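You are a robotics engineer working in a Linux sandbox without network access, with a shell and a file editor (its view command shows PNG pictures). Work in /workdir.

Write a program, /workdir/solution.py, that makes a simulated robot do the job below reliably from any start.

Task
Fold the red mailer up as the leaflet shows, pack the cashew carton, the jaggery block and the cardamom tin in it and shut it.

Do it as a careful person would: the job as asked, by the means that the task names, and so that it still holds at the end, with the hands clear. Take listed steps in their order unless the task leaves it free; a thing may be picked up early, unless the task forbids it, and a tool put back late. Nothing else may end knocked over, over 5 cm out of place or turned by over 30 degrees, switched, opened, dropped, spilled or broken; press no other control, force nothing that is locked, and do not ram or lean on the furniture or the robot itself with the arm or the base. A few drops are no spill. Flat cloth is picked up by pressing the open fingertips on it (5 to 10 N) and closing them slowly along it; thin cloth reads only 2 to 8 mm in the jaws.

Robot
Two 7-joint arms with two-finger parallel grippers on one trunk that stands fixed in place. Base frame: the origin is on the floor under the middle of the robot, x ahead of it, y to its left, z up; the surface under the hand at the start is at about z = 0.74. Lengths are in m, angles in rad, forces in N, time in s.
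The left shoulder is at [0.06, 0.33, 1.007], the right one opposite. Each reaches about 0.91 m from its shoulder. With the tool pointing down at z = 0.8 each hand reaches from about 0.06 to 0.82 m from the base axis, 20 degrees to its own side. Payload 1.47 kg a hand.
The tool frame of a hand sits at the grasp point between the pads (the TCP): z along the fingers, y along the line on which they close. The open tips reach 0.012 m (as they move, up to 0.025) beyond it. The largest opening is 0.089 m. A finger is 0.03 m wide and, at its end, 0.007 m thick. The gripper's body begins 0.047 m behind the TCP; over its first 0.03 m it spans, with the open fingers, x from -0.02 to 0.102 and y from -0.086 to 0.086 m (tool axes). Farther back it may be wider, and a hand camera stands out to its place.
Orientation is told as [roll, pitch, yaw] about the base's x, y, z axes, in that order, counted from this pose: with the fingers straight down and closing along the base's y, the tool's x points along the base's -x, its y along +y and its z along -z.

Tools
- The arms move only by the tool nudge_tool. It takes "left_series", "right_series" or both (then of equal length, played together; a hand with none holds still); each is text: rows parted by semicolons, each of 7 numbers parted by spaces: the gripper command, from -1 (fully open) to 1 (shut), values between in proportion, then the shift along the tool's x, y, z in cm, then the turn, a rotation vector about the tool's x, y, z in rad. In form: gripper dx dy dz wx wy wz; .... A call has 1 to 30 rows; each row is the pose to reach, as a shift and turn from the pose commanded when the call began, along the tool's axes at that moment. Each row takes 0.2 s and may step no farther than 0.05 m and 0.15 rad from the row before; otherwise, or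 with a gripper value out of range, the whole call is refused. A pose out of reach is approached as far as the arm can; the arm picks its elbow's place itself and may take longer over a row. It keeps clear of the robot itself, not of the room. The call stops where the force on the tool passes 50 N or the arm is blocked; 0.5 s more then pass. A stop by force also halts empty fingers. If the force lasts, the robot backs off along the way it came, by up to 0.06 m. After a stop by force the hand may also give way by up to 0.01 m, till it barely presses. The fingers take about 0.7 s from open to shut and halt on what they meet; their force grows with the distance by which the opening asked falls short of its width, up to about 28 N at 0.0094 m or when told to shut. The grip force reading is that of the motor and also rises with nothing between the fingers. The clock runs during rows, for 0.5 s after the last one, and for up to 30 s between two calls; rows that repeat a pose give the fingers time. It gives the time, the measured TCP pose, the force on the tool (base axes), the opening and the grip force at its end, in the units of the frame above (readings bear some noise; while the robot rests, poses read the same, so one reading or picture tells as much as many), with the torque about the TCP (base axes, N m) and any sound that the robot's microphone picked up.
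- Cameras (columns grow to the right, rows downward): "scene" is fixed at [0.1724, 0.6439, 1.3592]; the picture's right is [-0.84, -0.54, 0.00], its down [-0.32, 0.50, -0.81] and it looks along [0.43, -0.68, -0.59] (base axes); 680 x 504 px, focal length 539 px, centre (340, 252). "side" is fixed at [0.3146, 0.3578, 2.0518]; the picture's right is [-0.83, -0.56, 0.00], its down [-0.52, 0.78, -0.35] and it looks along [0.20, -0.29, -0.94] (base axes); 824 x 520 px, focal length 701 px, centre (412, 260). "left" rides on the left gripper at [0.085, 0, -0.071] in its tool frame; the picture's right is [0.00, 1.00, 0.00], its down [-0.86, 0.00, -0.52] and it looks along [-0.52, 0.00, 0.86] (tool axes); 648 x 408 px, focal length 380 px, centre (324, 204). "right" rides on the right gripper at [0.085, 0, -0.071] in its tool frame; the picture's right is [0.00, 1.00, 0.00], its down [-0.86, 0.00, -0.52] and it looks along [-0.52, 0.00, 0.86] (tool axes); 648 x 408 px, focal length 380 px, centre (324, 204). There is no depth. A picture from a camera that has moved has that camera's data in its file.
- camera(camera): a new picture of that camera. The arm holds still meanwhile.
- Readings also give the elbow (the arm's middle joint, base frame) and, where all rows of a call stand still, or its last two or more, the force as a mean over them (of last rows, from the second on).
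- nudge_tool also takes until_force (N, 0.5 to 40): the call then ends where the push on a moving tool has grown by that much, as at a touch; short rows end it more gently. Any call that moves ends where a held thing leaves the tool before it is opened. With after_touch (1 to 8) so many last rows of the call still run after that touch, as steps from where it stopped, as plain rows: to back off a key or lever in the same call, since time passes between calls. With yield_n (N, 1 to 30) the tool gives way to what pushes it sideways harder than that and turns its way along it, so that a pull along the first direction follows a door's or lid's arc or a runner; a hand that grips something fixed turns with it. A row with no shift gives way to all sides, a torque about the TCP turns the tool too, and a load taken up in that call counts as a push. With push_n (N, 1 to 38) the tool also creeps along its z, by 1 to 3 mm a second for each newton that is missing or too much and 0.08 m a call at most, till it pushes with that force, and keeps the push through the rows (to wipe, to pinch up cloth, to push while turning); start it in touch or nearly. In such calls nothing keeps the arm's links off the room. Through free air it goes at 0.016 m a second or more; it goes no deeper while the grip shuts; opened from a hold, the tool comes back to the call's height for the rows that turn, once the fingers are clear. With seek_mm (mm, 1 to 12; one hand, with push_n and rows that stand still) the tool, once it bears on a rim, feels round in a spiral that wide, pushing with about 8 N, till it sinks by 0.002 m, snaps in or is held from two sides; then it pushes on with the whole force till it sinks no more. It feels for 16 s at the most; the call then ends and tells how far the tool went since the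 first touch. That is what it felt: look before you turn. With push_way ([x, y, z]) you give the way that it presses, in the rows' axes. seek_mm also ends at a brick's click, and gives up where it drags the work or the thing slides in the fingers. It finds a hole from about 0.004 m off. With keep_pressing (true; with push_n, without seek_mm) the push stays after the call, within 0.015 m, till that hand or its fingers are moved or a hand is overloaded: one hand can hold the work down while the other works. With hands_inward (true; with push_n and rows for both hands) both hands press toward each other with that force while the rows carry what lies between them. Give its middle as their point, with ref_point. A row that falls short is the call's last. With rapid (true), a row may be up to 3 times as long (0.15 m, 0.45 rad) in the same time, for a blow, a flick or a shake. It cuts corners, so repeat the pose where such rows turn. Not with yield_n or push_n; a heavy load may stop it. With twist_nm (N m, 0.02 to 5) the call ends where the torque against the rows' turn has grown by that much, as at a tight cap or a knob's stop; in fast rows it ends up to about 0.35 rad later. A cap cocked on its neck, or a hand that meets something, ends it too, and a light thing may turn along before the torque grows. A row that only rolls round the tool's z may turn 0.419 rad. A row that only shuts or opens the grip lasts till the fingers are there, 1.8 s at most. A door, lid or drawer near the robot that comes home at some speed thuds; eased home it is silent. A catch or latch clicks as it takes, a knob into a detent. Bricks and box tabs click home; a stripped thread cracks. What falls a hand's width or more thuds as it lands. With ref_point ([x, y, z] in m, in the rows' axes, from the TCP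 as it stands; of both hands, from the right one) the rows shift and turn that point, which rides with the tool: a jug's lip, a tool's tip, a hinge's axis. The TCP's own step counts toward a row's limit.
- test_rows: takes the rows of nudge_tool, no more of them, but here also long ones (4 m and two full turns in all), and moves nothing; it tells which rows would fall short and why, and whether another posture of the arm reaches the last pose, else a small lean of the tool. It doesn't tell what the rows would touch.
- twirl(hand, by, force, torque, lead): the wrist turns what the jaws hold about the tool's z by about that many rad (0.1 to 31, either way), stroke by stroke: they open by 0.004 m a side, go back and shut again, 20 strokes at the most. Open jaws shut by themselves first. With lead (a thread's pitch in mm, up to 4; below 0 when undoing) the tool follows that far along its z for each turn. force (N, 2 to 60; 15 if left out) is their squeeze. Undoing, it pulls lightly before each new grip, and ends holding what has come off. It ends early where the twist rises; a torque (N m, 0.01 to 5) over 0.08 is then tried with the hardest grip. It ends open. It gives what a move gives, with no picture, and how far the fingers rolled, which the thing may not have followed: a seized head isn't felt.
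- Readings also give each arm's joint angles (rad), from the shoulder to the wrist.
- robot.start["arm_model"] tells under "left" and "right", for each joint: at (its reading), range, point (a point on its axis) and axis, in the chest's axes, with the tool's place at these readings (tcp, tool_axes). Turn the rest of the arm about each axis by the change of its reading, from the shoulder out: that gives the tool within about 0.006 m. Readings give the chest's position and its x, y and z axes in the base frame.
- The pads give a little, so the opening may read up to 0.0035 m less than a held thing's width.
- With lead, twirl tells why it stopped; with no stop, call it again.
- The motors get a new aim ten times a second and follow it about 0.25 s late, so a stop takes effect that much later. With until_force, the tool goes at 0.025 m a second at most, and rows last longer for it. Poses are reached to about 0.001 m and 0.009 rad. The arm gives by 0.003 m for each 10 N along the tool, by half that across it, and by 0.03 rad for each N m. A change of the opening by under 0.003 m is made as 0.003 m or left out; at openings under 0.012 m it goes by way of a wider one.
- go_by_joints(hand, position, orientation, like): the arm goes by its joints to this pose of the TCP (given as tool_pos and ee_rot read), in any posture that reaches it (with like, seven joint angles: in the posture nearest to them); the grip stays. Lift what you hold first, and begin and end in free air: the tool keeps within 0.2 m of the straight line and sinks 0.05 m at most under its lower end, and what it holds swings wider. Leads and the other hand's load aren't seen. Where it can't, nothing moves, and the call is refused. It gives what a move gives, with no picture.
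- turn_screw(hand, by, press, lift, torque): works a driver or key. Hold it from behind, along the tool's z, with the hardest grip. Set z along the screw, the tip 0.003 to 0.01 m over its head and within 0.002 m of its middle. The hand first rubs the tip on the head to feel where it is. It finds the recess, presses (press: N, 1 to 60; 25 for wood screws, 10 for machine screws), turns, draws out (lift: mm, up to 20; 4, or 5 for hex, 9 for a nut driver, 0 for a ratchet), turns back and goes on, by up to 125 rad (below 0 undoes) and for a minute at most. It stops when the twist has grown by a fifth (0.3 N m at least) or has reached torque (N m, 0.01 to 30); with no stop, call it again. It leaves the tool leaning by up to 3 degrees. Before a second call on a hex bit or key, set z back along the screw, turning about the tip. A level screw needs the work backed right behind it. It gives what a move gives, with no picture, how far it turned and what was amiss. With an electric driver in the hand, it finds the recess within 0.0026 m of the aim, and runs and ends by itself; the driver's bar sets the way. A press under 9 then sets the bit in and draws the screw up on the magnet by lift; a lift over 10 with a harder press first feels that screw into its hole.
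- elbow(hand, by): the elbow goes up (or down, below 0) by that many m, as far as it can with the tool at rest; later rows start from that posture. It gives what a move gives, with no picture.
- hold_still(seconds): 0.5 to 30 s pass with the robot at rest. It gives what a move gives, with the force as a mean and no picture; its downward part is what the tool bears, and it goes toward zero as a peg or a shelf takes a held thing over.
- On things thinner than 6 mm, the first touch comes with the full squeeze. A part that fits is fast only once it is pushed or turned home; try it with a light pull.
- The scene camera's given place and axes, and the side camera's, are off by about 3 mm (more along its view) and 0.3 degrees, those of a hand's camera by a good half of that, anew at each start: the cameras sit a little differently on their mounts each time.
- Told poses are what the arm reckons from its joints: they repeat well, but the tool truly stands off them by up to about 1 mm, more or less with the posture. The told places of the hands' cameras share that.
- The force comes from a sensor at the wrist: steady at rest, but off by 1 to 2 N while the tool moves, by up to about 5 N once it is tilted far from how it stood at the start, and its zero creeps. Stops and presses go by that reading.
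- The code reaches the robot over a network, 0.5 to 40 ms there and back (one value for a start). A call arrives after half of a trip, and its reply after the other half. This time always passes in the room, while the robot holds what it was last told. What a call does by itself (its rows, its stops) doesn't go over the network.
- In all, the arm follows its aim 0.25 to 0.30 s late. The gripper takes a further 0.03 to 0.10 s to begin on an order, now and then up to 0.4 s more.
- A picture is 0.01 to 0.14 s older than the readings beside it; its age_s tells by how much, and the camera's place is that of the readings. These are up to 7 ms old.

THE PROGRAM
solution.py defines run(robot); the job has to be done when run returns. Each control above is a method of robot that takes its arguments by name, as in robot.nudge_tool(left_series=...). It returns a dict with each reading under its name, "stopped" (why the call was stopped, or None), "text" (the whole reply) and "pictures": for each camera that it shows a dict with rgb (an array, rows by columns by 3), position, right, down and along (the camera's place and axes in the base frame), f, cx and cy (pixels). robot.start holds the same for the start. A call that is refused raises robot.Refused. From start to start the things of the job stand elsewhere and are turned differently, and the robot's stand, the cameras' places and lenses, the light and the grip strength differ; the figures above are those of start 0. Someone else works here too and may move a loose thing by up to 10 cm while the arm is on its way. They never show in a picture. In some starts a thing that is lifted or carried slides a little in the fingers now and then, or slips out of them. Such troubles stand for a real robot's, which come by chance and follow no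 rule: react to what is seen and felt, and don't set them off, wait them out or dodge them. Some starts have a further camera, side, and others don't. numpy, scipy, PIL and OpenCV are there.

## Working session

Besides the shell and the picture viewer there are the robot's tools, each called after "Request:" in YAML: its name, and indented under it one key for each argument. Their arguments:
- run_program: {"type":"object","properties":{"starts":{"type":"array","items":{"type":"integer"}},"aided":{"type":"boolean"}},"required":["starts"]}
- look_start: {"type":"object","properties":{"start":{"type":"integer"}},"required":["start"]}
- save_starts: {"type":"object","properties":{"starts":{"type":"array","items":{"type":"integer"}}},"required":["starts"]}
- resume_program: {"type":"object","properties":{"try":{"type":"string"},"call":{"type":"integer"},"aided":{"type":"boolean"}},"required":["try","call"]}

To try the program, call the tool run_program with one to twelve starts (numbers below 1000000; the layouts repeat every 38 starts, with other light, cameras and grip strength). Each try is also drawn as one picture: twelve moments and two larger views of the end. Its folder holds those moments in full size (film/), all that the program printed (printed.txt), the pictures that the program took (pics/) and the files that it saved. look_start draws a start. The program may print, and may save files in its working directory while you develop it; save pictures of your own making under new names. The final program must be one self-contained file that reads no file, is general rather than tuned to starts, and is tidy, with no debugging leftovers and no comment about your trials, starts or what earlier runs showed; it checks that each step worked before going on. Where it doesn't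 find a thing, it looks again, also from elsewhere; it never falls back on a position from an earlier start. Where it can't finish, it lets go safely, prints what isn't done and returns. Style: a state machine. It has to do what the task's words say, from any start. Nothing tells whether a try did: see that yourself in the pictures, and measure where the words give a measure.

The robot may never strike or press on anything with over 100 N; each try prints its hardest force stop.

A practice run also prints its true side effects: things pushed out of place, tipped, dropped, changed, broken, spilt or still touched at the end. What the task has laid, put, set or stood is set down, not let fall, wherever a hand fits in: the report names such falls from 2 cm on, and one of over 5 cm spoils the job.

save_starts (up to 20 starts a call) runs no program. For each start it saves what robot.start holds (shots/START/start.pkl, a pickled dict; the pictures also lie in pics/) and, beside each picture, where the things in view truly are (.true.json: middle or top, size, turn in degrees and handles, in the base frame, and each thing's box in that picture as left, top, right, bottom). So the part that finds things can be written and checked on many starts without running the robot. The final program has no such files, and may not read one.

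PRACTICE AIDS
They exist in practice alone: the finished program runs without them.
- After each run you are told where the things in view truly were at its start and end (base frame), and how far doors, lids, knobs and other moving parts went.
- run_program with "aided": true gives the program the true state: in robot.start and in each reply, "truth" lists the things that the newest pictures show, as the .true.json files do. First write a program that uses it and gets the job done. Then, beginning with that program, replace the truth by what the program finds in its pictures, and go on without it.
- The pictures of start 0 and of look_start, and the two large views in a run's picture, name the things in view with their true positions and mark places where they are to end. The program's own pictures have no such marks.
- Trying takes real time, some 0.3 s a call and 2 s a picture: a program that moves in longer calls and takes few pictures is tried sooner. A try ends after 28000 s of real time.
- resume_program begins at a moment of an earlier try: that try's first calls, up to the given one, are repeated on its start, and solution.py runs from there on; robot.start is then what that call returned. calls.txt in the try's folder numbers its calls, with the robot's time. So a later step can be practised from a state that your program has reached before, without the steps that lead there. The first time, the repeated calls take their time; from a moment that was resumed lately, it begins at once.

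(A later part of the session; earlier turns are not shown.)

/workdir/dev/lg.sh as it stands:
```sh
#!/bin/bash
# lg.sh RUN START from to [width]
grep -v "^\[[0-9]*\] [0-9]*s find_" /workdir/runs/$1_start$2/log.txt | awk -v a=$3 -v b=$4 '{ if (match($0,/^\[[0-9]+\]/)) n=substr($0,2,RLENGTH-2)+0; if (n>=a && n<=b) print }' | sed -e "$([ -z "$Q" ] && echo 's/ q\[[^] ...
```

Request:
run_program:
  starts: [23,34,4,9]
  aided: true

```text
start 23: the program ran to its end; ended at 602 s after 327 calls; force stops 1, the hardest at 53 N; side effects: none; picture: runs/048_start23/film.png
truly, at the start (base frame, m): red mailer middle [0.5, 0.143, 0.741], turned -86.0 degrees; cashew carton middle [0.589, -0.324, 0.758], turned 89.0 degrees; red mailer inside top [0.504, 0.144, 0.743], turned -86.0 degrees; jaggery block middle [0.684, -0.321, 0.758], turned 96.0 degrees; cardamom tin middle [0.494, -0.327, 0.758], turned 92.0 degrees; red mailer front wall middle [0.408, 0.137, 0.741], turned to 0.0 degrees (shut 90.0, open 0.0); goods board middle [0.589, -0.324, 0.744], turned 92.0 degrees; red mailer left front ear middle [0.401, 0.253, 0.741], turned to -0.0 degrees (shut 90.0, open 0.0); red mailer right front ear middle [0.417, 0.021, 0.741], turned to -0.0 degrees (shut 90.0, open 0.0); red mailer left outer wall middle [0.492, 0.271, 0.741], turned to -0.0 degrees (shut 90.0, open 0.0); red mailer right outer wall middle [0.509, 0.016, 0.741], turned to -0.0 degrees (shut 90.0, open 0.0); red mailer back wall middle [0.593, 0.15, 0.741], turned to -0.0 degrees (shut 90.0, open 0.0); red mailer left wall top middle [0.489, 0.308, 0.741], turned to 0.0 degrees (shut 90.0, open 0.0); red mailer right wall top middle [0.512, -0.021, 0.741], turned to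 0.0 degrees (shut 90.0, open 0.0); red mailer left back ear middle [0.584, 0.266, 0.741], turned to 0.0 degrees (shut 90.0, open 0.0); red mailer right back ear middle [0.6, 0.034, 0.741], turned to 0.0 degrees (shut 90.0, open 0.0)
truly, at the end (base frame, m): red mailer middle [0.502, 0.08, 0.741], turned -86.0 degrees; cashew carton middle [0.589, -0.324, 0.758], turned 89.0 degrees; red mailer inside top [0.506, 0.081, 0.743], turned -86.0 degrees; jaggery block middle [0.684, -0.321, 0.758], turned 96.0 degrees; cardamom tin middle [0.494, -0.327, 0.758], turned 92.0 degrees; red mailer left lid wing middle [0.555, 0.192, 0.867], turned to -0.3 degrees (shut 90.0, open 0.0); red mailer right lid wing middle [0.572, -0.022, 0.867], turned to -0.1 degrees (shut 90.0, open 0.0); red mailer left wall top middle [0.496, 0.17, 0.809], turned to 93.5 degrees (shut 90.0, open 0.0); red mailer right wall top middle [0.509, -0.009, 0.81], turned to 74.3 degrees (shut 90.0, open 0.0); red mailer left outer wall middle [0.495, 0.174, 0.776], turned to 89.6 degrees (shut 90.0, open 0.0); red mailer left inner wall middle [0.496, 0.167, 0.776], turned to 85.9 degrees (shut 90.0, open 0.0); red mailer right front ear middle [0.477, -0.012, 0.774], turned to 89.6 degrees (shut 90.0, open 0.0); red mailer right outer wall middle [0.51, -0.013, 0.776], turned to 89.8 degrees (shut 90.0, open 0.0); red mailer right inner wall middle [0.509, -0.006, 0.778], turned to 104.9 degrees (shut 90.0, open 0.0); red mailer right back ear middle [0.542, -0.007, 0.774], turned to 89.6 degrees (shut 90.0, open 0.0); red mailer lid middle [0.563, 0.085, 0.867], turned to -1.2 degrees (shut 90.0, open 0.0)
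truly, parts that move: red mailer front wall turns from 90 (shut) to 0 (open) degrees: 0 at the start, 0 to 137.4 on the way, 90.5 at the end; red mailer left front ear turns from 90 (shut) to 0 (open) degrees: -0 at the start, -5.3 to 152.3 on the way, 89.5 at the end; red mailer right front ear turns from 90 (shut) to 0 (open) degrees: -0 at the start, -5.3 to 153.1 on the way, 89.6 at the end; red mailer left outer wall turns from 90 (shut) to 0 (open) degrees: -0 at the start, -0 to 90.5 on the way, 89.6 at the end; red mailer right outer wall turns from 90 (shut) to 0 (open) degrees: -0 at the start, -0.3 to 90.5 on the way, 89.8 at the end; red mailer back wall turns from 90 (shut) to 0 (open) degrees: -0 at the start, -0 to 89.6 on the way, 89.6 at the end; red mailer left wall top turns from 90 (shut) to 0 (open) degrees: 0 at the start, -2.8 to 94.5 on the way, 93.5 at the end; red mailer right wall top turns from 90 (shut) to 0 (open) degrees: 0 at the start, -2.5 to 81.6 on the way, 74.3 at the end
>> survey [0] 0s
>> raise_front [6] 4s
>> square_up [41] 60s
>> raise_back [47] 74s
>> fold_left_ears [94] 161s
>> fold_right_ears [114] 201s
>> raise_right_wall [133] 242s
>> close_right_wall [154] 278s
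>> slide_over [185] 354s
>> raise_left_wall [193] 366s
raise_left_wall: a move was stopped: stopped in row 10 (left hand): the force on the tool passed its limit at 53 N (the readings are from after the stop); the commanded pose is now the measured one
>> raise_left_wall [239] 443s
raise_left_wall: the tabs of the left wall did not click home
>> raise_left_wall [287] 528s
raise_left_wall: the tabs of the left wall did not click home
Not done: the mailer is not folded, packed or shut
end F=90 B=89 lfe=90 lbe=90 lO=90 lT=94 lI=86 rfe=90 rO=90 rI=105 rT=74 L=-1 rbe=90 rW=-0 lW=-0 K=-0

start 34: the program ran to its end; ended at 592 s after 325 calls; force stops 1, the hardest at 54 N; side effects: none; picture: runs/048_start34/film.png
truly, at the start (base frame, m): red mailer middle [0.477, 0.179, 0.741], turned -17.0 degrees; cashew carton middle [0.581, -0.226, 0.758], turned 168.0 degrees; red mailer inside top [0.478, 0.183, 0.743], turned -17.0 degrees; jaggery block middle [0.595, -0.132, 0.758], turned 175.0 degrees; cardamom tin middle [0.567, -0.32, 0.758], turned 171.0 degrees; red mailer front wall middle [0.449, 0.09, 0.741], turned to 0.0 degrees (shut 90.0, open 0.0); red mailer left outer wall middle [0.355, 0.217, 0.741], turned to -0.0 degrees (shut 90.0, open 0.0); red mailer left front ear middle [0.338, 0.126, 0.741], turned to -0.0 degrees (shut 90.0, open 0.0); red mailer back wall middle [0.505, 0.268, 0.741], turned to -0.0 degrees (shut 90.0, open 0.0); red mailer left wall top middle [0.32, 0.228, 0.741], turned to -0.0 degrees (shut 90.0, open 0.0); red mailer left back ear middle [0.393, 0.301, 0.741], turned to 0.0 degrees (shut 90.0, open 0.0); red mailer left inner wall middle [0.285, 0.239, 0.741], turned to -0.0 degrees (shut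 90.0, open 0.0); red mailer right outer wall middle [0.598, 0.14, 0.741], turned to -0.0 degrees (shut 90.0, open 0.0); red mailer right front ear middle [0.56, 0.056, 0.741], turned to -0.0 degrees (shut 90.0, open 0.0); goods board middle [0.581, -0.226, 0.744], turned 171.0 degrees; red mailer right back ear middle [0.615, 0.231, 0.741], turned to 0.0 degrees (shut 90.0, open 0.0)
truly, at the end (base frame, m): red mailer middle [0.482, 0.151, 0.741], turned -87.0 degrees; cashew carton middle [0.581, -0.226, 0.758], turned 168.0 degrees; red mailer inside top [0.486, 0.151, 0.743], turned -87.0 degrees; jaggery block middle [0.595, -0.132, 0.758], turned 175.0 degrees; cardamom tin middle [0.567, -0.32, 0.758], turned 171.0 degrees; red mailer left lid wing middle [0.535, 0.262, 0.867], turned to -0.1 degrees (shut 90.0, open 0.0); red mailer right lid wing middle [0.548, 0.047, 0.867], turned to 0.0 degrees (shut 90.0, open 0.0); red mailer left wall top middle [0.477, 0.241, 0.809], turned to 93.1 degrees (shut 90.0, open 0.0); red mailer right wall top middle [0.487, 0.061, 0.81], turned to 74.4 degrees (shut 90.0, open 0.0); red mailer left outer wall middle [0.477, 0.244, 0.776], turned to 89.6 degrees (shut 90.0, open 0.0); red mailer left inner wall middle [0.477, 0.237, 0.776], turned to 86.3 degrees (shut 90.0, open 0.0); red mailer right front ear middle [0.454, 0.059, 0.774], turned to 89.6 degrees (shut 90.0, open 0.0); red mailer right outer wall middle [0.487, 0.058, 0.776], turned to 89.8 degrees (shut 90.0, open 0.0); red mailer right inner wall middle [0.487, 0.065, 0.778], turned to 104.8 degrees (shut 90.0, open 0.0); red mailer right back ear middle [0.52, 0.063, 0.774], turned to 89.5 degrees (shut 90.0, open 0.0); red mailer lid middle [0.541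, 0.154, 0.867], turned to 0.4 degrees (shut 90.0, open 0.0)
truly, parts that move: red mailer front wall turns from 90 (shut) to 0 (open) degrees: 0 at the start, 0 to 137.5 on the way, 89.5 at the end; red mailer left outer wall turns from 90 (shut) to 0 (open) degrees: -0 at the start, -0 to 90.5 on the way, 89.6 at the end; red mailer left front ear turns from 90 (shut) to 0 (open) degrees: -0 at the start, -5.5 to 153.9 on the way, 89.5 at the end; red mailer back wall turns from 90 (shut) to 0 (open) degrees: -0 at the start, -0 to 90.3 on the way, 89.5 at the end; red mailer left wall top turns from 90 (shut) to 0 (open) degrees: -0 at the start, -3 to 94.6 on the way, 93.1 at the end; red mailer left back ear turns from 90 (shut) to 0 (open) degrees: 0 at the start, 0 to 148.3 on the way, 89.5 at the end; red mailer left inner wall turns from 90 (shut) to 0 (open) degrees: -0 at the start, -0 to 140.7 on the way, 86.3 at the end; red mailer right outer wall turns from 90 (shut) to 0 (open) degrees: -0 at the start, -0 to 90.4 on the way, 89.8 at the end
>> survey [0] 0s
>> raise_front [6] 3s
>> square_up [34] 52s
>> raise_back [40] 65s
>> fold_left_ears [87] 154s
>> fold_right_ears [108] 195s
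>> raise_right_wall [127] 236s
>> close_right_wall [148] 271s
>> slide_over [182] 339s
>> raise_left_wall [190] 352s
raise_left_wall: a move was stopped: stopped in row 8 (left hand): the force on the tool passed its limit at 54 N (the readings are from after the stop); the commanded pose is now the measured one
>> raise_left_wall [236] 430s
raise_left_wall: the tabs of the left wall did not click home
>> raise_left_wall [285] 516s
raise_left_wall: the tabs of the left wall did not click home
Not done: the mailer is not folded, packed or shut
end F=90 B=90 L=0 lfe=90 lbe=90 lO=90 lT=93 lI=86 lW=-0 rO=90 rfe=90 rbe=90 rT=74 K=-0 rI=105 rW=0

start 4: the program ran to its end; ended at 506 s after 250 calls; force stops 2, the hardest at 56 N; side effects: none; picture: runs/048_start4/film.png
truly, at the start (base frame, m): red mailer middle [0.604, 0.241, 0.741], turned -49.0 degrees; cashew carton middle [0.692, -0.076, 0.758], turned 73.0 degrees; red mailer inside top [0.607, 0.243, 0.743], turned -49.0 degrees; jaggery block middle [0.784, -0.1, 0.758], turned 80.0 degrees; cardamom tin middle [0.6, -0.052, 0.758], turned 76.0 degrees; red mailer left front ear middle [0.459, 0.269, 0.741], turned to -0.0 degrees (shut 90.0, open 0.0); red mailer front wall middle [0.534, 0.18, 0.741], turned to 0.0 degrees (shut 90.0, open 0.0); red mailer left outer wall middle [0.521, 0.337, 0.741], turned to -0.0 degrees (shut 90.0, open 0.0); red mailer left wall top middle [0.496, 0.365, 0.741], turned to 0.0 degrees (shut 90.0, open 0.0); red mailer left inner wall middle [0.472, 0.393, 0.741], turned to 0.0 degrees (shut 90.0, open 0.0); goods board middle [0.692, -0.076, 0.744], turned 76.0 degrees; red mailer right front ear middle [0.611, 0.093, 0.741], turned to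 -0.0 degrees (shut 90.0, open 0.0); red mailer left back ear middle [0.597, 0.389, 0.741], turned to 0.0 degrees (shut 90.0, open 0.0); red mailer back wall middle [0.675, 0.302, 0.741], turned to -0.0 degrees (shut 90.0, open 0.0); red mailer right outer wall middle [0.687, 0.144, 0.741], turned to -0.0 degrees (shut 90.0, open 0.0); red mailer right wall top middle [0.712, 0.116, 0.741], turned to 0.0 degrees (shut 90.0, open 0.0)
truly, at the end (base frame, m): red mailer middle [0.514, 0.282, 0.741], turned -90.0 degrees; cashew carton middle [0.692, -0.076, 0.758], turned 73.0 degrees; red mailer inside top [0.518, 0.282, 0.743], turned -90.0 degrees; jaggery block middle [0.784, -0.1, 0.758], turned 80.0 degrees; cardamom tin middle [0.6, -0.052, 0.758], turned 76.0 degrees; red mailer right inner wall middle [0.515, 0.164, 0.821], turned to 9.0 degrees (shut 90.0, open 0.0); red mailer right wall top middle [0.515, 0.142, 0.792], turned to 75.5 degrees (shut 90.0, open 0.0); red mailer left lid wing middle [0.597, 0.39, 0.865], turned to -0.6 degrees (shut 90.0, open 0.0); red mailer left inner wall middle [0.513, 0.483, 0.742], turned to -0.0 degrees (shut 90.0, open 0.0); red mailer right lid wing middle [0.598, 0.175, 0.865], turned to -0.0 degrees (shut 90.0, open 0.0); red mailer left wall top middle [0.513, 0.447, 0.742], turned to -0.0 degrees (shut 90.0, open 0.0); red mailer right outer wall middle [0.515, 0.164, 0.765], turned to 44.5 degrees (shut 90.0, open 0.0); red mailer left front ear middle [0.475, 0.373, 0.778], turned to 87.4 degrees (shut 90.0, open 0.0); red mailer right front ear middle [0.476, 0.191, 0.778], turned to 87.7 degrees (shut 90.0, open 0.0); red mailer left outer wall middle [0.513, 0.409, 0.742], turned to 0.1 degrees (shut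 90.0, open 0.0); red mailer left back ear middle [0.553, 0.374, 0.778], turned to 84.5 degrees (shut 90.0, open 0.0)
truly, parts that move: red mailer left front ear turns from 90 (shut) to 0 (open) degrees: -0 at the start, -1.3 to 152.5 on the way, 87.4 at the end; red mailer front wall turns from 90 (shut) to 0 (open) degrees: 0 at the start, 0 to 135 on the way, 79.9 at the end; red mailer left outer wall turns from 90 (shut) to 0 (open) degrees: -0 at the start, -0 to 0.5 on the way, 0.1 at the end; red mailer left wall top turns from 90 (shut) to 0 (open) degrees: 0 at the start, 0 to 0 on the way, -0 at the end; red mailer left inner wall turns from 90 (shut) to 0 (open) degrees: 0 at the start, 0 to 0 on the way, -0 at the end; red mailer right front ear turns from 90 (shut) to 0 (open) degrees: -0 at the start, -1.3 to 152.7 on the way, 87.7 at the end; red mailer left back ear turns from 90 (shut) to 0 (open) degrees: 0 at the start, -6.8 to 148.1 on the way, 84.5 at the end; red mailer back wall turns from 90 (shut) to 0 (open) degrees: -0 at the start, -0 to 89.6 on the way, 79.6 at the end
>> survey [0] 0s
>> raise_front [6] 2s
>> square_up [34] 49s
>> raise_back [40] 64s
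>> fold_left_ears [87] 154s
>> fold_right_ears [108] 197s
>> raise_right_wall [127] 240s
>> close_right_wall [148] 277s
close_right_wall: the tabs of the right wall did not click home
>> close_right_wall [200] 388s
close_right_wall: a move was stopped: stopped in row 8 (right hand): the force on the tool passed its limit at 54 N (the readings are from after the stop); the commanded pose is now the measured one
>> close_right_wall [229] 446s
close_right_wall: a move was stopped: stopped in row 8 (right hand): the force on the tool passed its limit at 56 N (the readings are from after the stop); the commanded pose is now the measured one
Not done: the mailer is not folded, packed or shut
end F=79 B=80 lfe=87 lbe=84 lO=0 lT=-0 lI=-0 rfe=88 rO=44 rT=76 lW=-1 L=-2 rbe=85 K=-0 rI=9 rW=-0

start 9: the program ran to its end; ended at 100 s after 83 calls; force stops 0; side effects: none; picture: runs/048_start9/film.png
truly, at the start (base frame, m): red mailer middle [0.394, 0.206, 0.741], turned -105.0 degrees; cashew carton middle [0.575, -0.175, 0.758], turned -96.0 degrees; red mailer inside top [0.398, 0.205, 0.743], turned -105.0 degrees; jaggery block middle [0.48, -0.17, 0.758], turned -89.0 degrees; cardamom tin middle [0.67, -0.181, 0.758], turned -93.0 degrees; goods board middle [0.575, -0.175, 0.744], turned -93.0 degrees; red mailer back wall middle [0.484, 0.183, 0.741], turned to -0.0 degrees (shut 90.0, open 0.0); red mailer right outer wall middle [0.362, 0.083, 0.741], turned to -0.0 degrees (shut 90.0, open 0.0); red mailer front wall middle [0.304, 0.229, 0.741], turned to 0.0 degrees (shut 90.0, open 0.0); red mailer right back ear middle [0.453, 0.071, 0.741], turned to 0.0 degrees (shut 90.0, open 0.0); red mailer left back ear middle [0.512,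 0.296, 0.741], turned to 0.0 degrees (shut 90.0, open 0.0); red mailer left outer wall middle [0.426, 0.33, 0.741], turned to -0.0 degrees (shut 90.0, open 0.0); red mailer lid middle [0.572, 0.16, 0.741], turned to -0.0 degrees (shut 90.0, open 0.0); red mailer right inner wall middle [0.343, 0.011, 0.741], turned to 0.0 degrees (shut 90.0, open 0.0); red mailer right wall top middle [0.352, 0.047, 0.741], turned to 0.0 degrees (shut 90.0, open 0.0); red mailer right front ear middle [0.276, 0.117, 0.741], turned to -0.0 degrees (shut 90.0, open 0.0)
truly, at the end (base frame, m): red mailer middle [0.393, 0.205, 0.742], turned -104.0 degrees; cashew carton middle [0.575, -0.175, 0.758], turned -96.0 degrees; red mailer inside top [0.397, 0.204, 0.743], turned -104.0 degrees; jaggery block middle [0.48, -0.17, 0.758], turned -89.0 degrees; cardamom tin middle [0.67, -0.181, 0.758], turned -93.0 degrees; red mailer right inner wall middle [0.343, 0.01, 0.742], turned to -0.0 degrees (shut 90.0, open 0.0); red mailer left inner wall middle [0.443, 0.4, 0.742], turned to -0.0 degrees (shut 90.0, open 0.0); red mailer left wall top middle [0.434, 0.365, 0.742], turned to 0.0 degrees (shut 90.0, open 0.0); red mailer right wall top middle [0.352, 0.045, 0.742], turned to -0.0 degrees (shut 90.0, open 0.0); red mailer left outer wall middle [0.425, 0.328, 0.742], turned to 0.0 degrees (shut 90.0, open 0.0); red mailer right outer wall middle [0.361, 0.081, 0.742], turned to 0.0 degrees (shut 90.0, open 0.0); red mailer left front ear middle [0.333, 0.34, 0.742], turned to 0.0 degrees (shut 90.0, open 0.0); red mailer right front ear middle [0.276, 0.115, 0.742], turned to 0.0 degrees (shut 90.0, open 0.0); red mailer left back ear middle [0.511, 0.295, 0.742], turned to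 0.0 degrees (shut 90.0, open 0.0); red mailer right back ear middle [0.453, 0.069, 0.742], turned to 0.0 degrees (shut 90.0, open 0.0); red mailer front wall middle [0.303, 0.228, 0.742], turned to 0.0 degrees (shut 90.0, open 0.0)
truly, parts that move: red mailer back wall turns from 90 (shut) to 0 (open) degrees: -0 at the start, -0 to -0 on the way, -0 at the end; red mailer right outer wall turns from 90 (shut) to 0 (open) degrees: -0 at the start, -0 to -0 on the way, 0 at the end; red mailer front wall turns from 90 (shut) to 0 (open) degrees: 0 at the start, 0 to 0 on the way, 0 at the end; red mailer right back ear turns from 90 (shut) to 0 (open) degrees: 0 at the start, 0 to 0 on the way, 0 at the end; red mailer left back ear turns from 90 (shut) to 0 (open) degrees: 0 at the start, 0 to 0 on the way, 0 at the end; red mailer left outer wall turns from 90 (shut) to 0 (open) degrees: -0 at the start, -0 to -0 on the way, 0 at the end; red mailer lid turns from 90 (shut) to 0 (open) degrees: -0 at the start, -0 to -0 on the way, 0 at the end; red mailer right inner wall turns from 90 (shut) to 0 (open) degrees: 0 at the start, 0 to 0 on the way, -0 at the end
>> survey [0] 0s
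>> raise_front [6] 3s
raise_front: no table beside the edge
>> raise_front [35] 40s
raise_front: no table beside the edge
>> raise_front [63] 74s
raise_front: no table beside the edge
Not done: the mailer is not folded, packed or shut
end F=0 B=-1 lfe=0 lbe=0 lO=0 lT=0 rfe=0 rbe=0 rO=0 rT=-0 L=0 rI=-0 rW=0 lI=-0 lW=0
```

```bash
cd /workdir; dev/lg.sh 048 23 164 182 200; dev/lg.sh 048 23 205 222 200; echo; dev/lg.sh 048 34 164 179 200 | grep -v draw;  dev/lg.sh 048 34 208 218 200; echo; dev/lg.sh 048 4 136 176 200 | grep " r\["; dev/lg.sh 048 9 18 21; grep -c click runs/048_start*/log.txt
```

```text
[164] 300s roll_wall<close_right_wall r[77.8 13.7 63.3][0 1 -20] F[-0.2 -0.1 0.9] w70.0 rO=90 rI=99 rT=11 rbe=90
[165] 321s draw<roll_wall l[88.9 2.2 57.6][270 0 -1] F[0.8 -0.8 8.6] w25.2 F=91 B=89
[166] 322s push<draw l[89. 2.1 57.5][270 0 -1] F[0.3 -0.7 8.5] w25.2
[167] 325s roll_wall<close_right_wall r[76.9 13.2 18.8][0 1 -20] F[-2.3 0.9 -0.6] w38.8 rI=140
[168] 327s roll_wall<close_right_wall r[78.8 13.3 17.8][0 -1 -20] F[0.5 -2.3 6.2] w33.3 rT=16
[169] 328s roll_wall<close_right_wall r[83.3 13.5 17.4][0 0 -20] F[1.3 -2.3 6.5] w24.1 rI=132 rT=32
[170] 330s roll_wall<close_right_wall r[88.9 13.7 16.3][0 0 -20] F[-0.4 -1. 4.1] w12.9 rI=126 rT=50
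[171] 331s roll_wall<close_right_wall r[90.6 13.9 16.][0 0 -20] F[2.2 -1.7 4.9] w9.1 rI=122 rT=58
[172] 332s press_tabs<roll_wall r[90.6 13.9 15.8][0 0 -20] F[3.4 -2.1 14.9] w9.1
[173] 334s press_tabs<roll_wall r[90.6 14. 15.5][0 0 -21] F[5. -2.7 28.8] w9.1 rT=60
[174] 336s press_tabs<roll_wall r[90.6 14.1 15.2][0 0 -21] F[4.7 -1.7 31.4] w9.1 rI=119
[175] 337s press_tabs<roll_wall r[89.3 13. 13.2][0 1 -20] F[4.3 -1.5 29.8] w13.3 rI=110 rT=69
[176] 339s press_tabs<roll_wall r[89.6 13.2 13.5][0 1 -20] F[2.7 -0.8 19.5] w13.3
[177] 341s press_tabs<roll_wall r[89. 12.9 13.][0 1 -19] F[4.8 -2.1 32.] w13.3
[178] 342s press_tabs<roll_wall r[91.1 12.9 12.7][0 0 -20] F[5.2 -0.6 32.2] w9.1 rI=106 rT=75
[179] 344s press_tabs<roll_wall r[91.1 13. 12.5][0 0 -20] F[4.2 -1.7 20.4] w9.1 rI=101 rT=80
[180] 345s press_tabs<roll_wall r[91.1 13.2 12.2][0 0 -20] F[4.7 -0.4 35.2] w9.5 !!heard: click, click
[181] 348s roll_wall<close_right_wall r[89.5 14.1 17.7][0 0 -20] F[-0.1 0.6 -0.7] w12.9 rI=98
[182] 350s roll_wall<close_right_wall r[89.5 -6.4 103.1][0 0 -20] F[0.1 0.6 -0.2] w35.7
[205] 389s raise_strip<raise_left_wall l[167.9 -8.1 29.8][0 0 0] F[0.2 -0.3 0.4] w2.8 lO=5 lT=7 lI=78
[206] 392s raise_strip<raise_left_wall l[104.5 -8.2 100.7][0 0 -4] F[1.6 -0.1 -1.1] w2.8 m[0 1 0] tilt1 lbe=89 lO=81 lT=-3 lI=11
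[207] 394s raise_strip<raise_left_wall l[189.9 -60.5 169.8][0 0 0] F[0.3 0. 0.] w0.0 lI=42
[211] 399s roll_wall<raise_left_wall l[77.8 13.9 63.][0 0 -20] F[0.6 -0.2 1.3] w69.3 lO=90 lT=12 lI=100
[212] 402s roll_wall<raise_left_wall l[78.1 13.5 19.7][0 0 -20] F[-1.4 0. 0.4] w38.8 m[-1 0 0] lfe=90 lI=140
[213] 403s roll_wall<raise_left_wall l[78.6 13.7 18.9][0 -1 -20] F[-1.7 -0.7 6.5] w33.6 m[-1 0 0] lT=15
[214] 404s roll_wall<raise_left_wall l[83.1 14.3 18.][0 -1 -20] F[-1. -1.7 6.8] w23.4 lT=33 lI=132
[215] 406s roll_wall<raise_left_wall l[88.8 14.5 17.5][0 0 -20] F[-0.6 -1. 5.7] w12.3 lT=51 lI=125
[216] 407s roll_wall<raise_left_wall l[90. 14.6 16.8][0 0 -20] F[0.1 -0.6 4.5] w9.1 lT=58 lI=122
[217] 408s press_tabs<roll_wall l[89.8 14.6 16.7][0 0 -20] F[1.5 -1.7 19.8] w9.1
[218] 410s press_tabs<roll_wall l[89.7 14.8 16.4][0 0 -21] F[2.2 -0.3 31.1] w9.5 lT=61 lI=119
[219] 411s press_tabs<roll_wall l[89.4 14.8 16.2][0 0 -21] F[1. 0.2 32.4] w9.5
[220] 413s press_tabs<roll_wall l[88.5 13.2 13.9][0 1 -19] F[1.6 -1.3 30.9] w13.3 lT=70 lI=108
[221] 414s press_tabs<roll_wall l[89.2 13.4 14.5][0 0 -19] F[1.4 -0.3 16.4] w13.3
[222] 416s press_tabs<roll_wall l[88.4 13.3 13.9][0 1 -19] F[2.3 1.2 38.8] w13.3

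[164] 310s roll_wall<close_right_wall r[89.4 12.2 17.2][0 0 -20] F[-1.4 -0.1 4.] w12.1 m[1 0 0] rT=53 rI=124
[165] 311s roll_wall<close_right_wall r[91.2 12.4 16.8][0 0 -20] F[1.5 -1.9 5.3] w9.2 m[1 0 0] rT=58
[166] 313s press_tabs<roll_wall r[91.1 12.5 16.7][0 0 -20] F[3.2 -1.7 14.5] w9.2 m[1 0 0] rI=120
[167] 315s press_tabs<roll_wall r[91.1 12.6 16.5][0 0 -20] F[4.3 -2.2 29.4] w9.2 m[1 0 0]
[168] 316s press_tabs<roll_wall r[91.1 12.5 16.5][0 0 -21] F[4.5 -1.2 31.8] w9.2 m[1 0 0] rT=61
[169] 318s press_tabs<roll_wall r[88.5 11.6 14.5][0 1 -20] F[2.2 -0.6 28.3] w13.9 m[1 0 0] rfe=90 rT=69 rI=106
[170] 319s press_tabs<roll_wall r[88.7 11.6 14.5][0 1 -20] F[1.6 -0.6 19.4] w13.9 m[1 0 0]
[171] 321s press_tabs<roll_wall r[88.6 11.6 14.4][0 1 -20] F[2.2 0.2 31.] w13.9 m[1 0 0]
[172] 322s press_tabs<roll_wall r[90.6 11.3 14.4][0 0 -20] F[3.8 -0.6 34.2] w10.4 m[1 0 0] rI=110
[173] 324s press_tabs<roll_wall r[91.3 11.3 14.2][0 0 -19] F[2.9 -1.8 20.] w9.2 m[1 0 0] rT=73
[174] 326s press_tabs<roll_wall r[91.2 11.5 14.1][0 0 -20] F[2.2 0.2 33.4] w9.5 m[1 0 0] rT=75 rI=105
[175] 328s press_tabs<roll_wall r[91.2 11.5 13.8][0 0 -20] F[2.3 -1.1 16.8] w9.2 m[1 0 0] rT=78 rI=102
[176] 330s press_tabs<roll_wall r[91.2 11.6 13.7][0 0 -20] F[4.6 -2.3 29.5] w9.2 m[1 0 0]
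[177] 331s press_tabs<roll_wall r[91.2 11.7 13.6][0 0 -20] F[3.1 -1.6 31.3] w9.5 !!heard: click, click m[1 0 0]
[178] 333s roll_wall<close_right_wall r[89.9 12.9 18.][0 0 -20] F[0.1 0.1 0.5] w12.8 m[1 0 0]
[179] 335s roll_wall<close_right_wall r[90.8 -8. 102.6][0 0 -20] F[0.3 0.5 0.] w36.0 m[1 0 0]
[208] 387s roll_wall<raise_left_wall l[79.4 14.5 63.8][0 0 -20] F[1.4 0.6 0.9] w70.0 lbe=90 lO=90 lT=11 lI=100
[209] 390s roll_wall<raise_left_wall l[78.9 14.1 20.3][0 0 -20] F[-0.3 1.1 0.4] w39.6 lI=141
[210] 391s roll_wall<raise_left_wall l[79. 13.6 18.3][0 -1 -20] F[-2. -1. 6.5] w33.2 m[-1 0 0] lT=16
[211] 393s roll_wall<raise_left_wall l[83.8 14.2 18.][0 -1 -20] F[-0.8 -0.1 5.2] w23.6 m[-1 0 0] lT=31 lI=133
[212] 395s roll_wall<raise_left_wall l[89.5 14.5 17.][0 0 -20] F[-2.1 0. 4.2] w12.4 m[-1 0 -1] lT=52 lI=124
[213] 396s roll_wall<raise_left_wall l[90.8 14.1 16.4][0 0 -20] F[-0.1 0.4 2.9] w9.2 m[-1 0 0] lT=58
[214] 398s press_tabs<roll_wall l[90.5 14.2 16.1][0 0 -20] F[2.3 -0.9 24.2] w9.2 lI=120
[215] 399s press_tabs<roll_wall l[90.1 14.5 15.8][0 0 -20] F[2.2 0.1 29.6] w9.2 lT=61
[216] 400s press_tabs<roll_wall l[90.1 14.3 15.1][0 0 -20] F[2.9 -0.8 32.1] w9.2 m[0 0 -1] lT=65 lI=115
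[217] 401s press_tabs<roll_wall l[89. 13.8 13.4][0 1 -19] F[2.4 2. 29.7] w13.3 lT=70 lI=108
[218] 403s press_tabs<roll_wall l[89.6 14.2 14.1][0 0 -19] F[-0.7 2.3 14.] w13.6

[136] 259s push<stroke r[224.6 0.6 52.8][90 0 0] F[6.9 -3.4 6.5] w0.0 m[-1 1 0] rT=12 rI=39
[137] 260s raise_strip<raise_right_wall r[162.2 -1.5 48.9][90 0 0] F[1.7 0.7 0.5] w0.0 m[-1 1 0] rO=10 rI=99
[138] 262s raise_strip<raise_right_wall r[239.9 -2. 84.2][90 0 0] F[-0.6 -0.1 -0.4] w0.0 m[-1 1 0] rO=1 rT=1 rI=48
[139] 265s raise_strip<raise_right_wall r[191.8 -7.8 84.8][0 0 0] F[-0.8 0.4 0.] w84.8 m[-1 1 0]
[140] 268s raise_strip<raise_right_wall r[167.5 -8.4 30.4][0 0 0] F[-1.5 -1.2 -0.3] w2.7 m[-1 1 0] rO=4 rT=6 rI=79
[141] 271s raise_strip<raise_right_wall r[105.9 -8.3 98.3][0 0 -3] F[0.9 1.5 -3.5] w3.2 m[-1 0 0] rO=80 rT=-3 rI=13
[142] 273s raise_strip<raise_right_wall r[190.1 -60.5 169.9][-1 0 0] F[-0.3 0.3 0.] w0.0 m[-1 0 0] rI=44
[149] 278s park<close_right_wall r[224.9 -39. 149.5][-1 0 0] F[-0.2 -0.3 -0.2] w0.0
[150] 279s park<close_right_wall r[223.9 -39.5 149.9][15 0 0] F[-0.4 -0.1 -0.1] w65.2
[158] 308s roll_wall<close_right_wall r[78. 14.2 62.4][0 0 -20] F[0.5 0.1 1.6] w69.2 m[0 1 0] rO=90 rT=11 rbe=90 rI=100
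[161] 333s roll_wall<close_right_wall r[77.2 13.7 19.1][0 0 -20] F[-3.9 1.1 0.5] w39.6 rI=140
[162] 335s roll_wall<close_right_wall r[77.6 13.7 18.4][0 -1 -20] F[-2.5 -0.7 5.7] w34.8
[163] 337s roll_wall<close_right_wall r[83.3 13.8 17.8][0 0 -20] F[0.4 -2.2 6.3] w23.6 rfe=90 rT=32 rI=132
[164] 338s roll_wall<close_right_wall r[88.3 13.8 16.9][0 0 -20] F[-1.5 -0.7 3.9] w14.0 rT=48 rI=127
[165] 340s roll_wall<close_right_wall r[90.3 14. 16.2][0 0 -20] F[0.7 -1.8 4.5] w9.2 rT=57 rI=122
[166] 341s press_tabs<roll_wall r[90.3 14. 16.1][0 0 -20] F[2.7 -2.9 12.9] w9.2
[167] 343s press_tabs<roll_wall r[90.3 14.1 15.9][0 0 -20] F[1.4 -0.5 24.5] w9.2
[168] 344s press_tabs<roll_wall r[90.2 14.1 15.8][0 0 -20] F[0.2 0.6 30.] w9.2 rT=60
[169] 345s press_tabs<roll_wall r[89.1 12.6 12.9][0 1 -19] F[-0.9 1.3 27.3] w13.2 rT=69 rI=108
[170] 347s press_tabs<roll_wall r[89.3 12.6 13.][0 1 -19] F[-0.8 0.4 22.7] w13.6
[171] 348s press_tabs<roll_wall r[89.1 12.8 13.][0 2 -19] F[-0.8 1.6 29.8] w13.2
[172] 349s press_tabs<roll_wall r[89.8 12.7 12.8][0 1 -19] F[-2.2 1.7 30.1] w10.8
[173] 351s press_tabs<roll_wall r[90.6 12.7 13.1][0 0 -19] F[0.2 0.6 25.4] w9.6 rI=110
[174] 352s press_tabs<roll_wall r[90.7 12.7 13.1][0 0 -19] F[-1.1 2.2 32.8] w9.6
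[175] 354s press_tabs<roll_wall r[90.7 12.7 13.2][0 0 -19] F[0.2 -0. 19.4] w9.6
[176] 356s press_tabs<roll_wall r[90.7 12.7 13.2][0 0 -19] F[0.1 0.5 27.4] w9.6
[18] 18s stroke<pry l[-26.3 -149.1 15.6][180 0 0] F[0.1 -0.1 0.1] w0.0
[19] 18s stroke<pry l[-26. -149.4 5.3][180 0 0] F[-0. -0.1 0.] w0.0
[20] 20s touch<stroke l[-26.3 -149.9 -6.][180 0 0] F[-0.2 -0.1 -0.3] w0.0
## raise_front: no table beside the edge
[21] 21s let_up<let_go r[61.4 20.3 11.4][180 30 0] F[0.6 1. -0.3] w0.0
runs/048_start23/log.txt:4
runs/048_start34/log.txt:4
runs/048_start4/log.txt:1
runs/048_start9/log.txt:0
```

View /workdir/runs/048_start9/film.png

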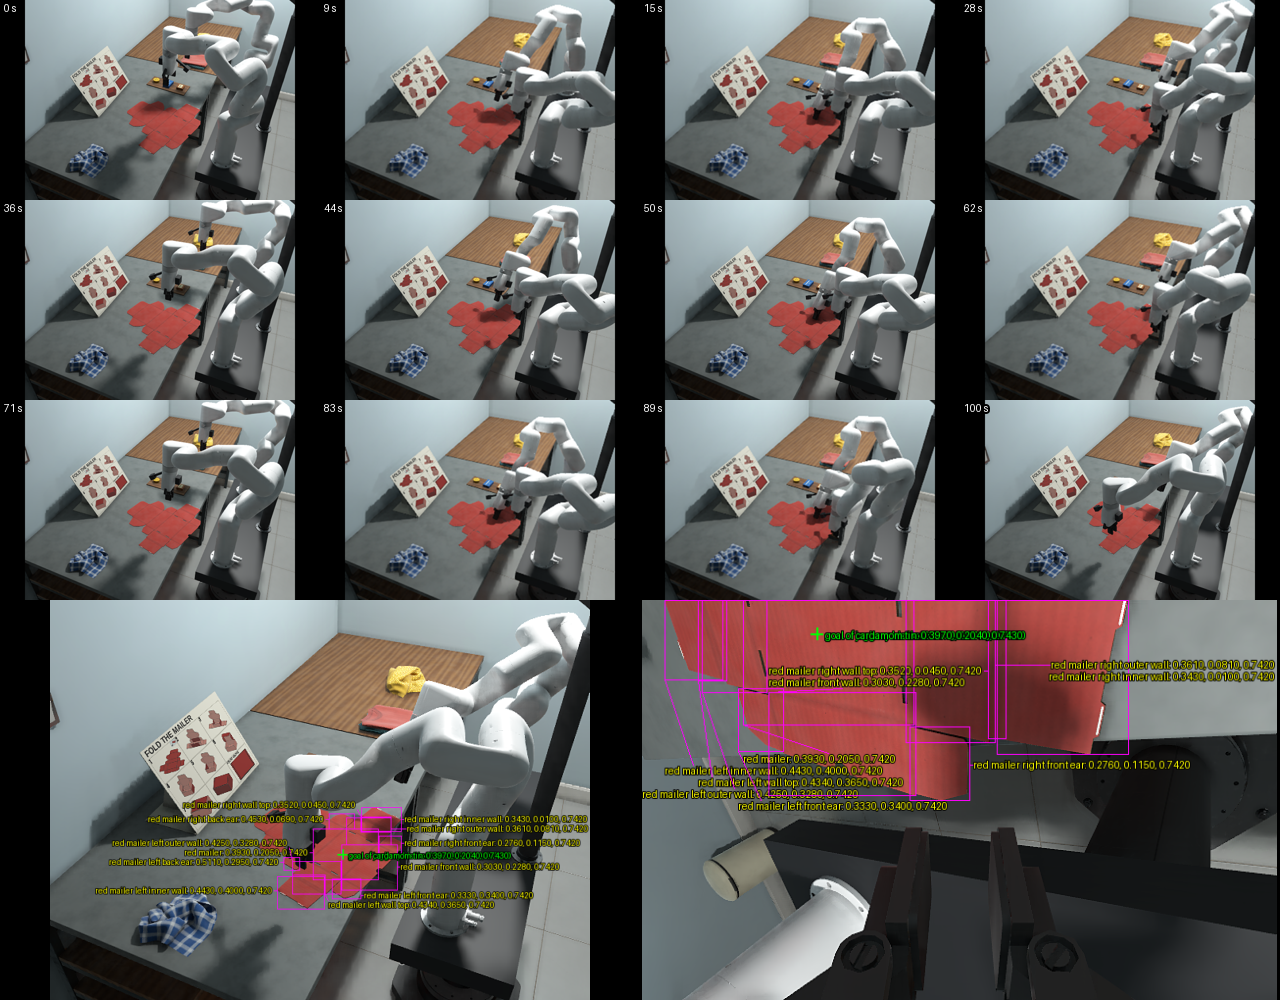

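```bash
cd /workdir && dev/lg.sh 048 23 223 227 250; dev/lg.sh 048 34 219 224 250; echo; dev/lg.sh 048 4 177 216 200 | grep " r\[" | grep -v "let_go\|take_stock"
```

```text
[223] 417s press_tabs<roll_wall l[89.9 13.4 14.1][0 0 -19] F[0.5 0.8 29.7] w9.5
[224] 419s press_tabs<roll_wall l[90. 13.4 14.][0 0 -19] F[-0.1 0.7 11.7] w9.5 lT=75 lI=105
[225] 421s press_tabs<roll_wall l[90.1 13.2 13.5][0 0 -19] F[1.3 -0. 4.2] w9.1 !!heard: click, click !!stopped in row 10 (left hand): the force on the tool passed its limit at 53 N (the readings are from after the stop); the commanded pose is now the
## raise_left_wall: a move was stopped: stopped in row 10 (left hand): the force on the tool passed its limit at 53 N (the readings are from after the stop); the commanded pose is now the measured one
[226] 424s release<let_go r[89.6 -12.9 80.][0 0 -5] F[0.3 1.2 -0.2] w29.7 rI=101
[227] 425s let_go r[90.1 -13.5 148.9][0 0 -5] F[0.2 0.7 -0.3] w29.7
[219] 405s press_tabs<roll_wall l[88.7 13.1 12.8][0 1 -18] F[3.3 1.2 41.5] w13.3 m[0 0 -1]
[220] 406s press_tabs<roll_wall l[89.9 13.1 13.][0 0 -18] F[0.3 3.8 23.] w9.5 lT=72
[221] 408s press_tabs<roll_wall l[90.2 13. 12.8][0 0 -19] F[-0.7 4.6 18.] w9.5 lT=76 lI=104
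[222] 410s press_tabs<roll_wall l[90.4 14. 11.9][0 0 -19] F[0.5 1.2 -0.2] w9.2 !!heard: click, click !!stopped in row 8 (left hand): the force on the tool passed its limit at 54 N (the readings are from after the stop); the commanded pose is now the 
## raise_left_wall: a move was stopped: stopped in row 8 (left hand): the force on the tool passed its limit at 54 N (the readings are from after the stop); the commanded pose is now the measured one
[223] 411s release<let_go r[89.8 -12.4 79.6][0 0 -5] F[0.3 0.2 0.1] w29.6 m[0 0 -1]
[224] 413s let_go r[89.3 -12.4 150.][0 0 -5] F[0.6 0.2 0.2] w29.6

[177] 357s press_tabs<roll_wall r[90.7 12.7 13.2][0 0 -19] F[-0.4 0.8 30.9] w9.6
[178] 359s press_tabs<roll_wall r[89.7 12.6 13.3][0 2 -19] F[2. -0.3 30.9] w13.2
[179] 361s press_tabs<roll_wall r[89.9 12.7 13.5][0 1 -19] F[3.6 -1.4 24.3] w13.2
[180] 362s press_tabs<roll_wall r[89.5 12.6 13.3][0 2 -19] F[2. -0.5 29.3] w13.2
[181] 363s press_tabs<roll_wall r[90.4 12.7 13.3][0 1 -19] F[1.8 -0.2 31.8] w10.4
[182] 365s press_tabs<roll_wall r[90.9 12.5 13.3][0 0 -19] F[0.7 0.7 22.4] w9.6
[183] 366s press_tabs<roll_wall r[90.9 12.5 13.3][0 1 -19] F[0.7 0.5 32.8] w9.6
[184] 369s roll_wall<close_right_wall r[89.6 13.8 16.3][0 0 -20] F[-1.2 -0.7 -0.2] w13.2 rT=62 rI=114
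[185] 371s roll_wall<close_right_wall r[74.5 -6.4 101.6][0 0 -20] F[0.1 -0.3 -0.2] w70.8 m[-1 1 0] rO=51 rT=39 rbe=86 rI=78
[201] 389s park<close_right_wall r[225.7 -39.4 150.1][271 1 -2] F[-0.3 -0.2 0.3] w0.0
[202] 394s park<close_right_wall r[225.3 -39.6 149.4][123 0 -1] F[-0.7 0. 0.3] w37.2
[203] 397s park<close_right_wall r[225.1 -39.4 149.9][15 0 0] F[-0.5 0.1 0.1] w65.2
[211] 412s roll_wall<close_right_wall r[79.7 15.1 70.6][0 -1 -20] F[4.9 -3.1 12.4] w71.6 rfe=94 rT=50 rI=66
[214] 427s roll_wall<close_right_wall r[79.1 16.7 67.6][1 -3 -20] F[1.2 -3. 5.6] w53.6 !!stopped in row 8 (right hand): the force on the tool passed its limit at 54 N (the readings are from after the 
```

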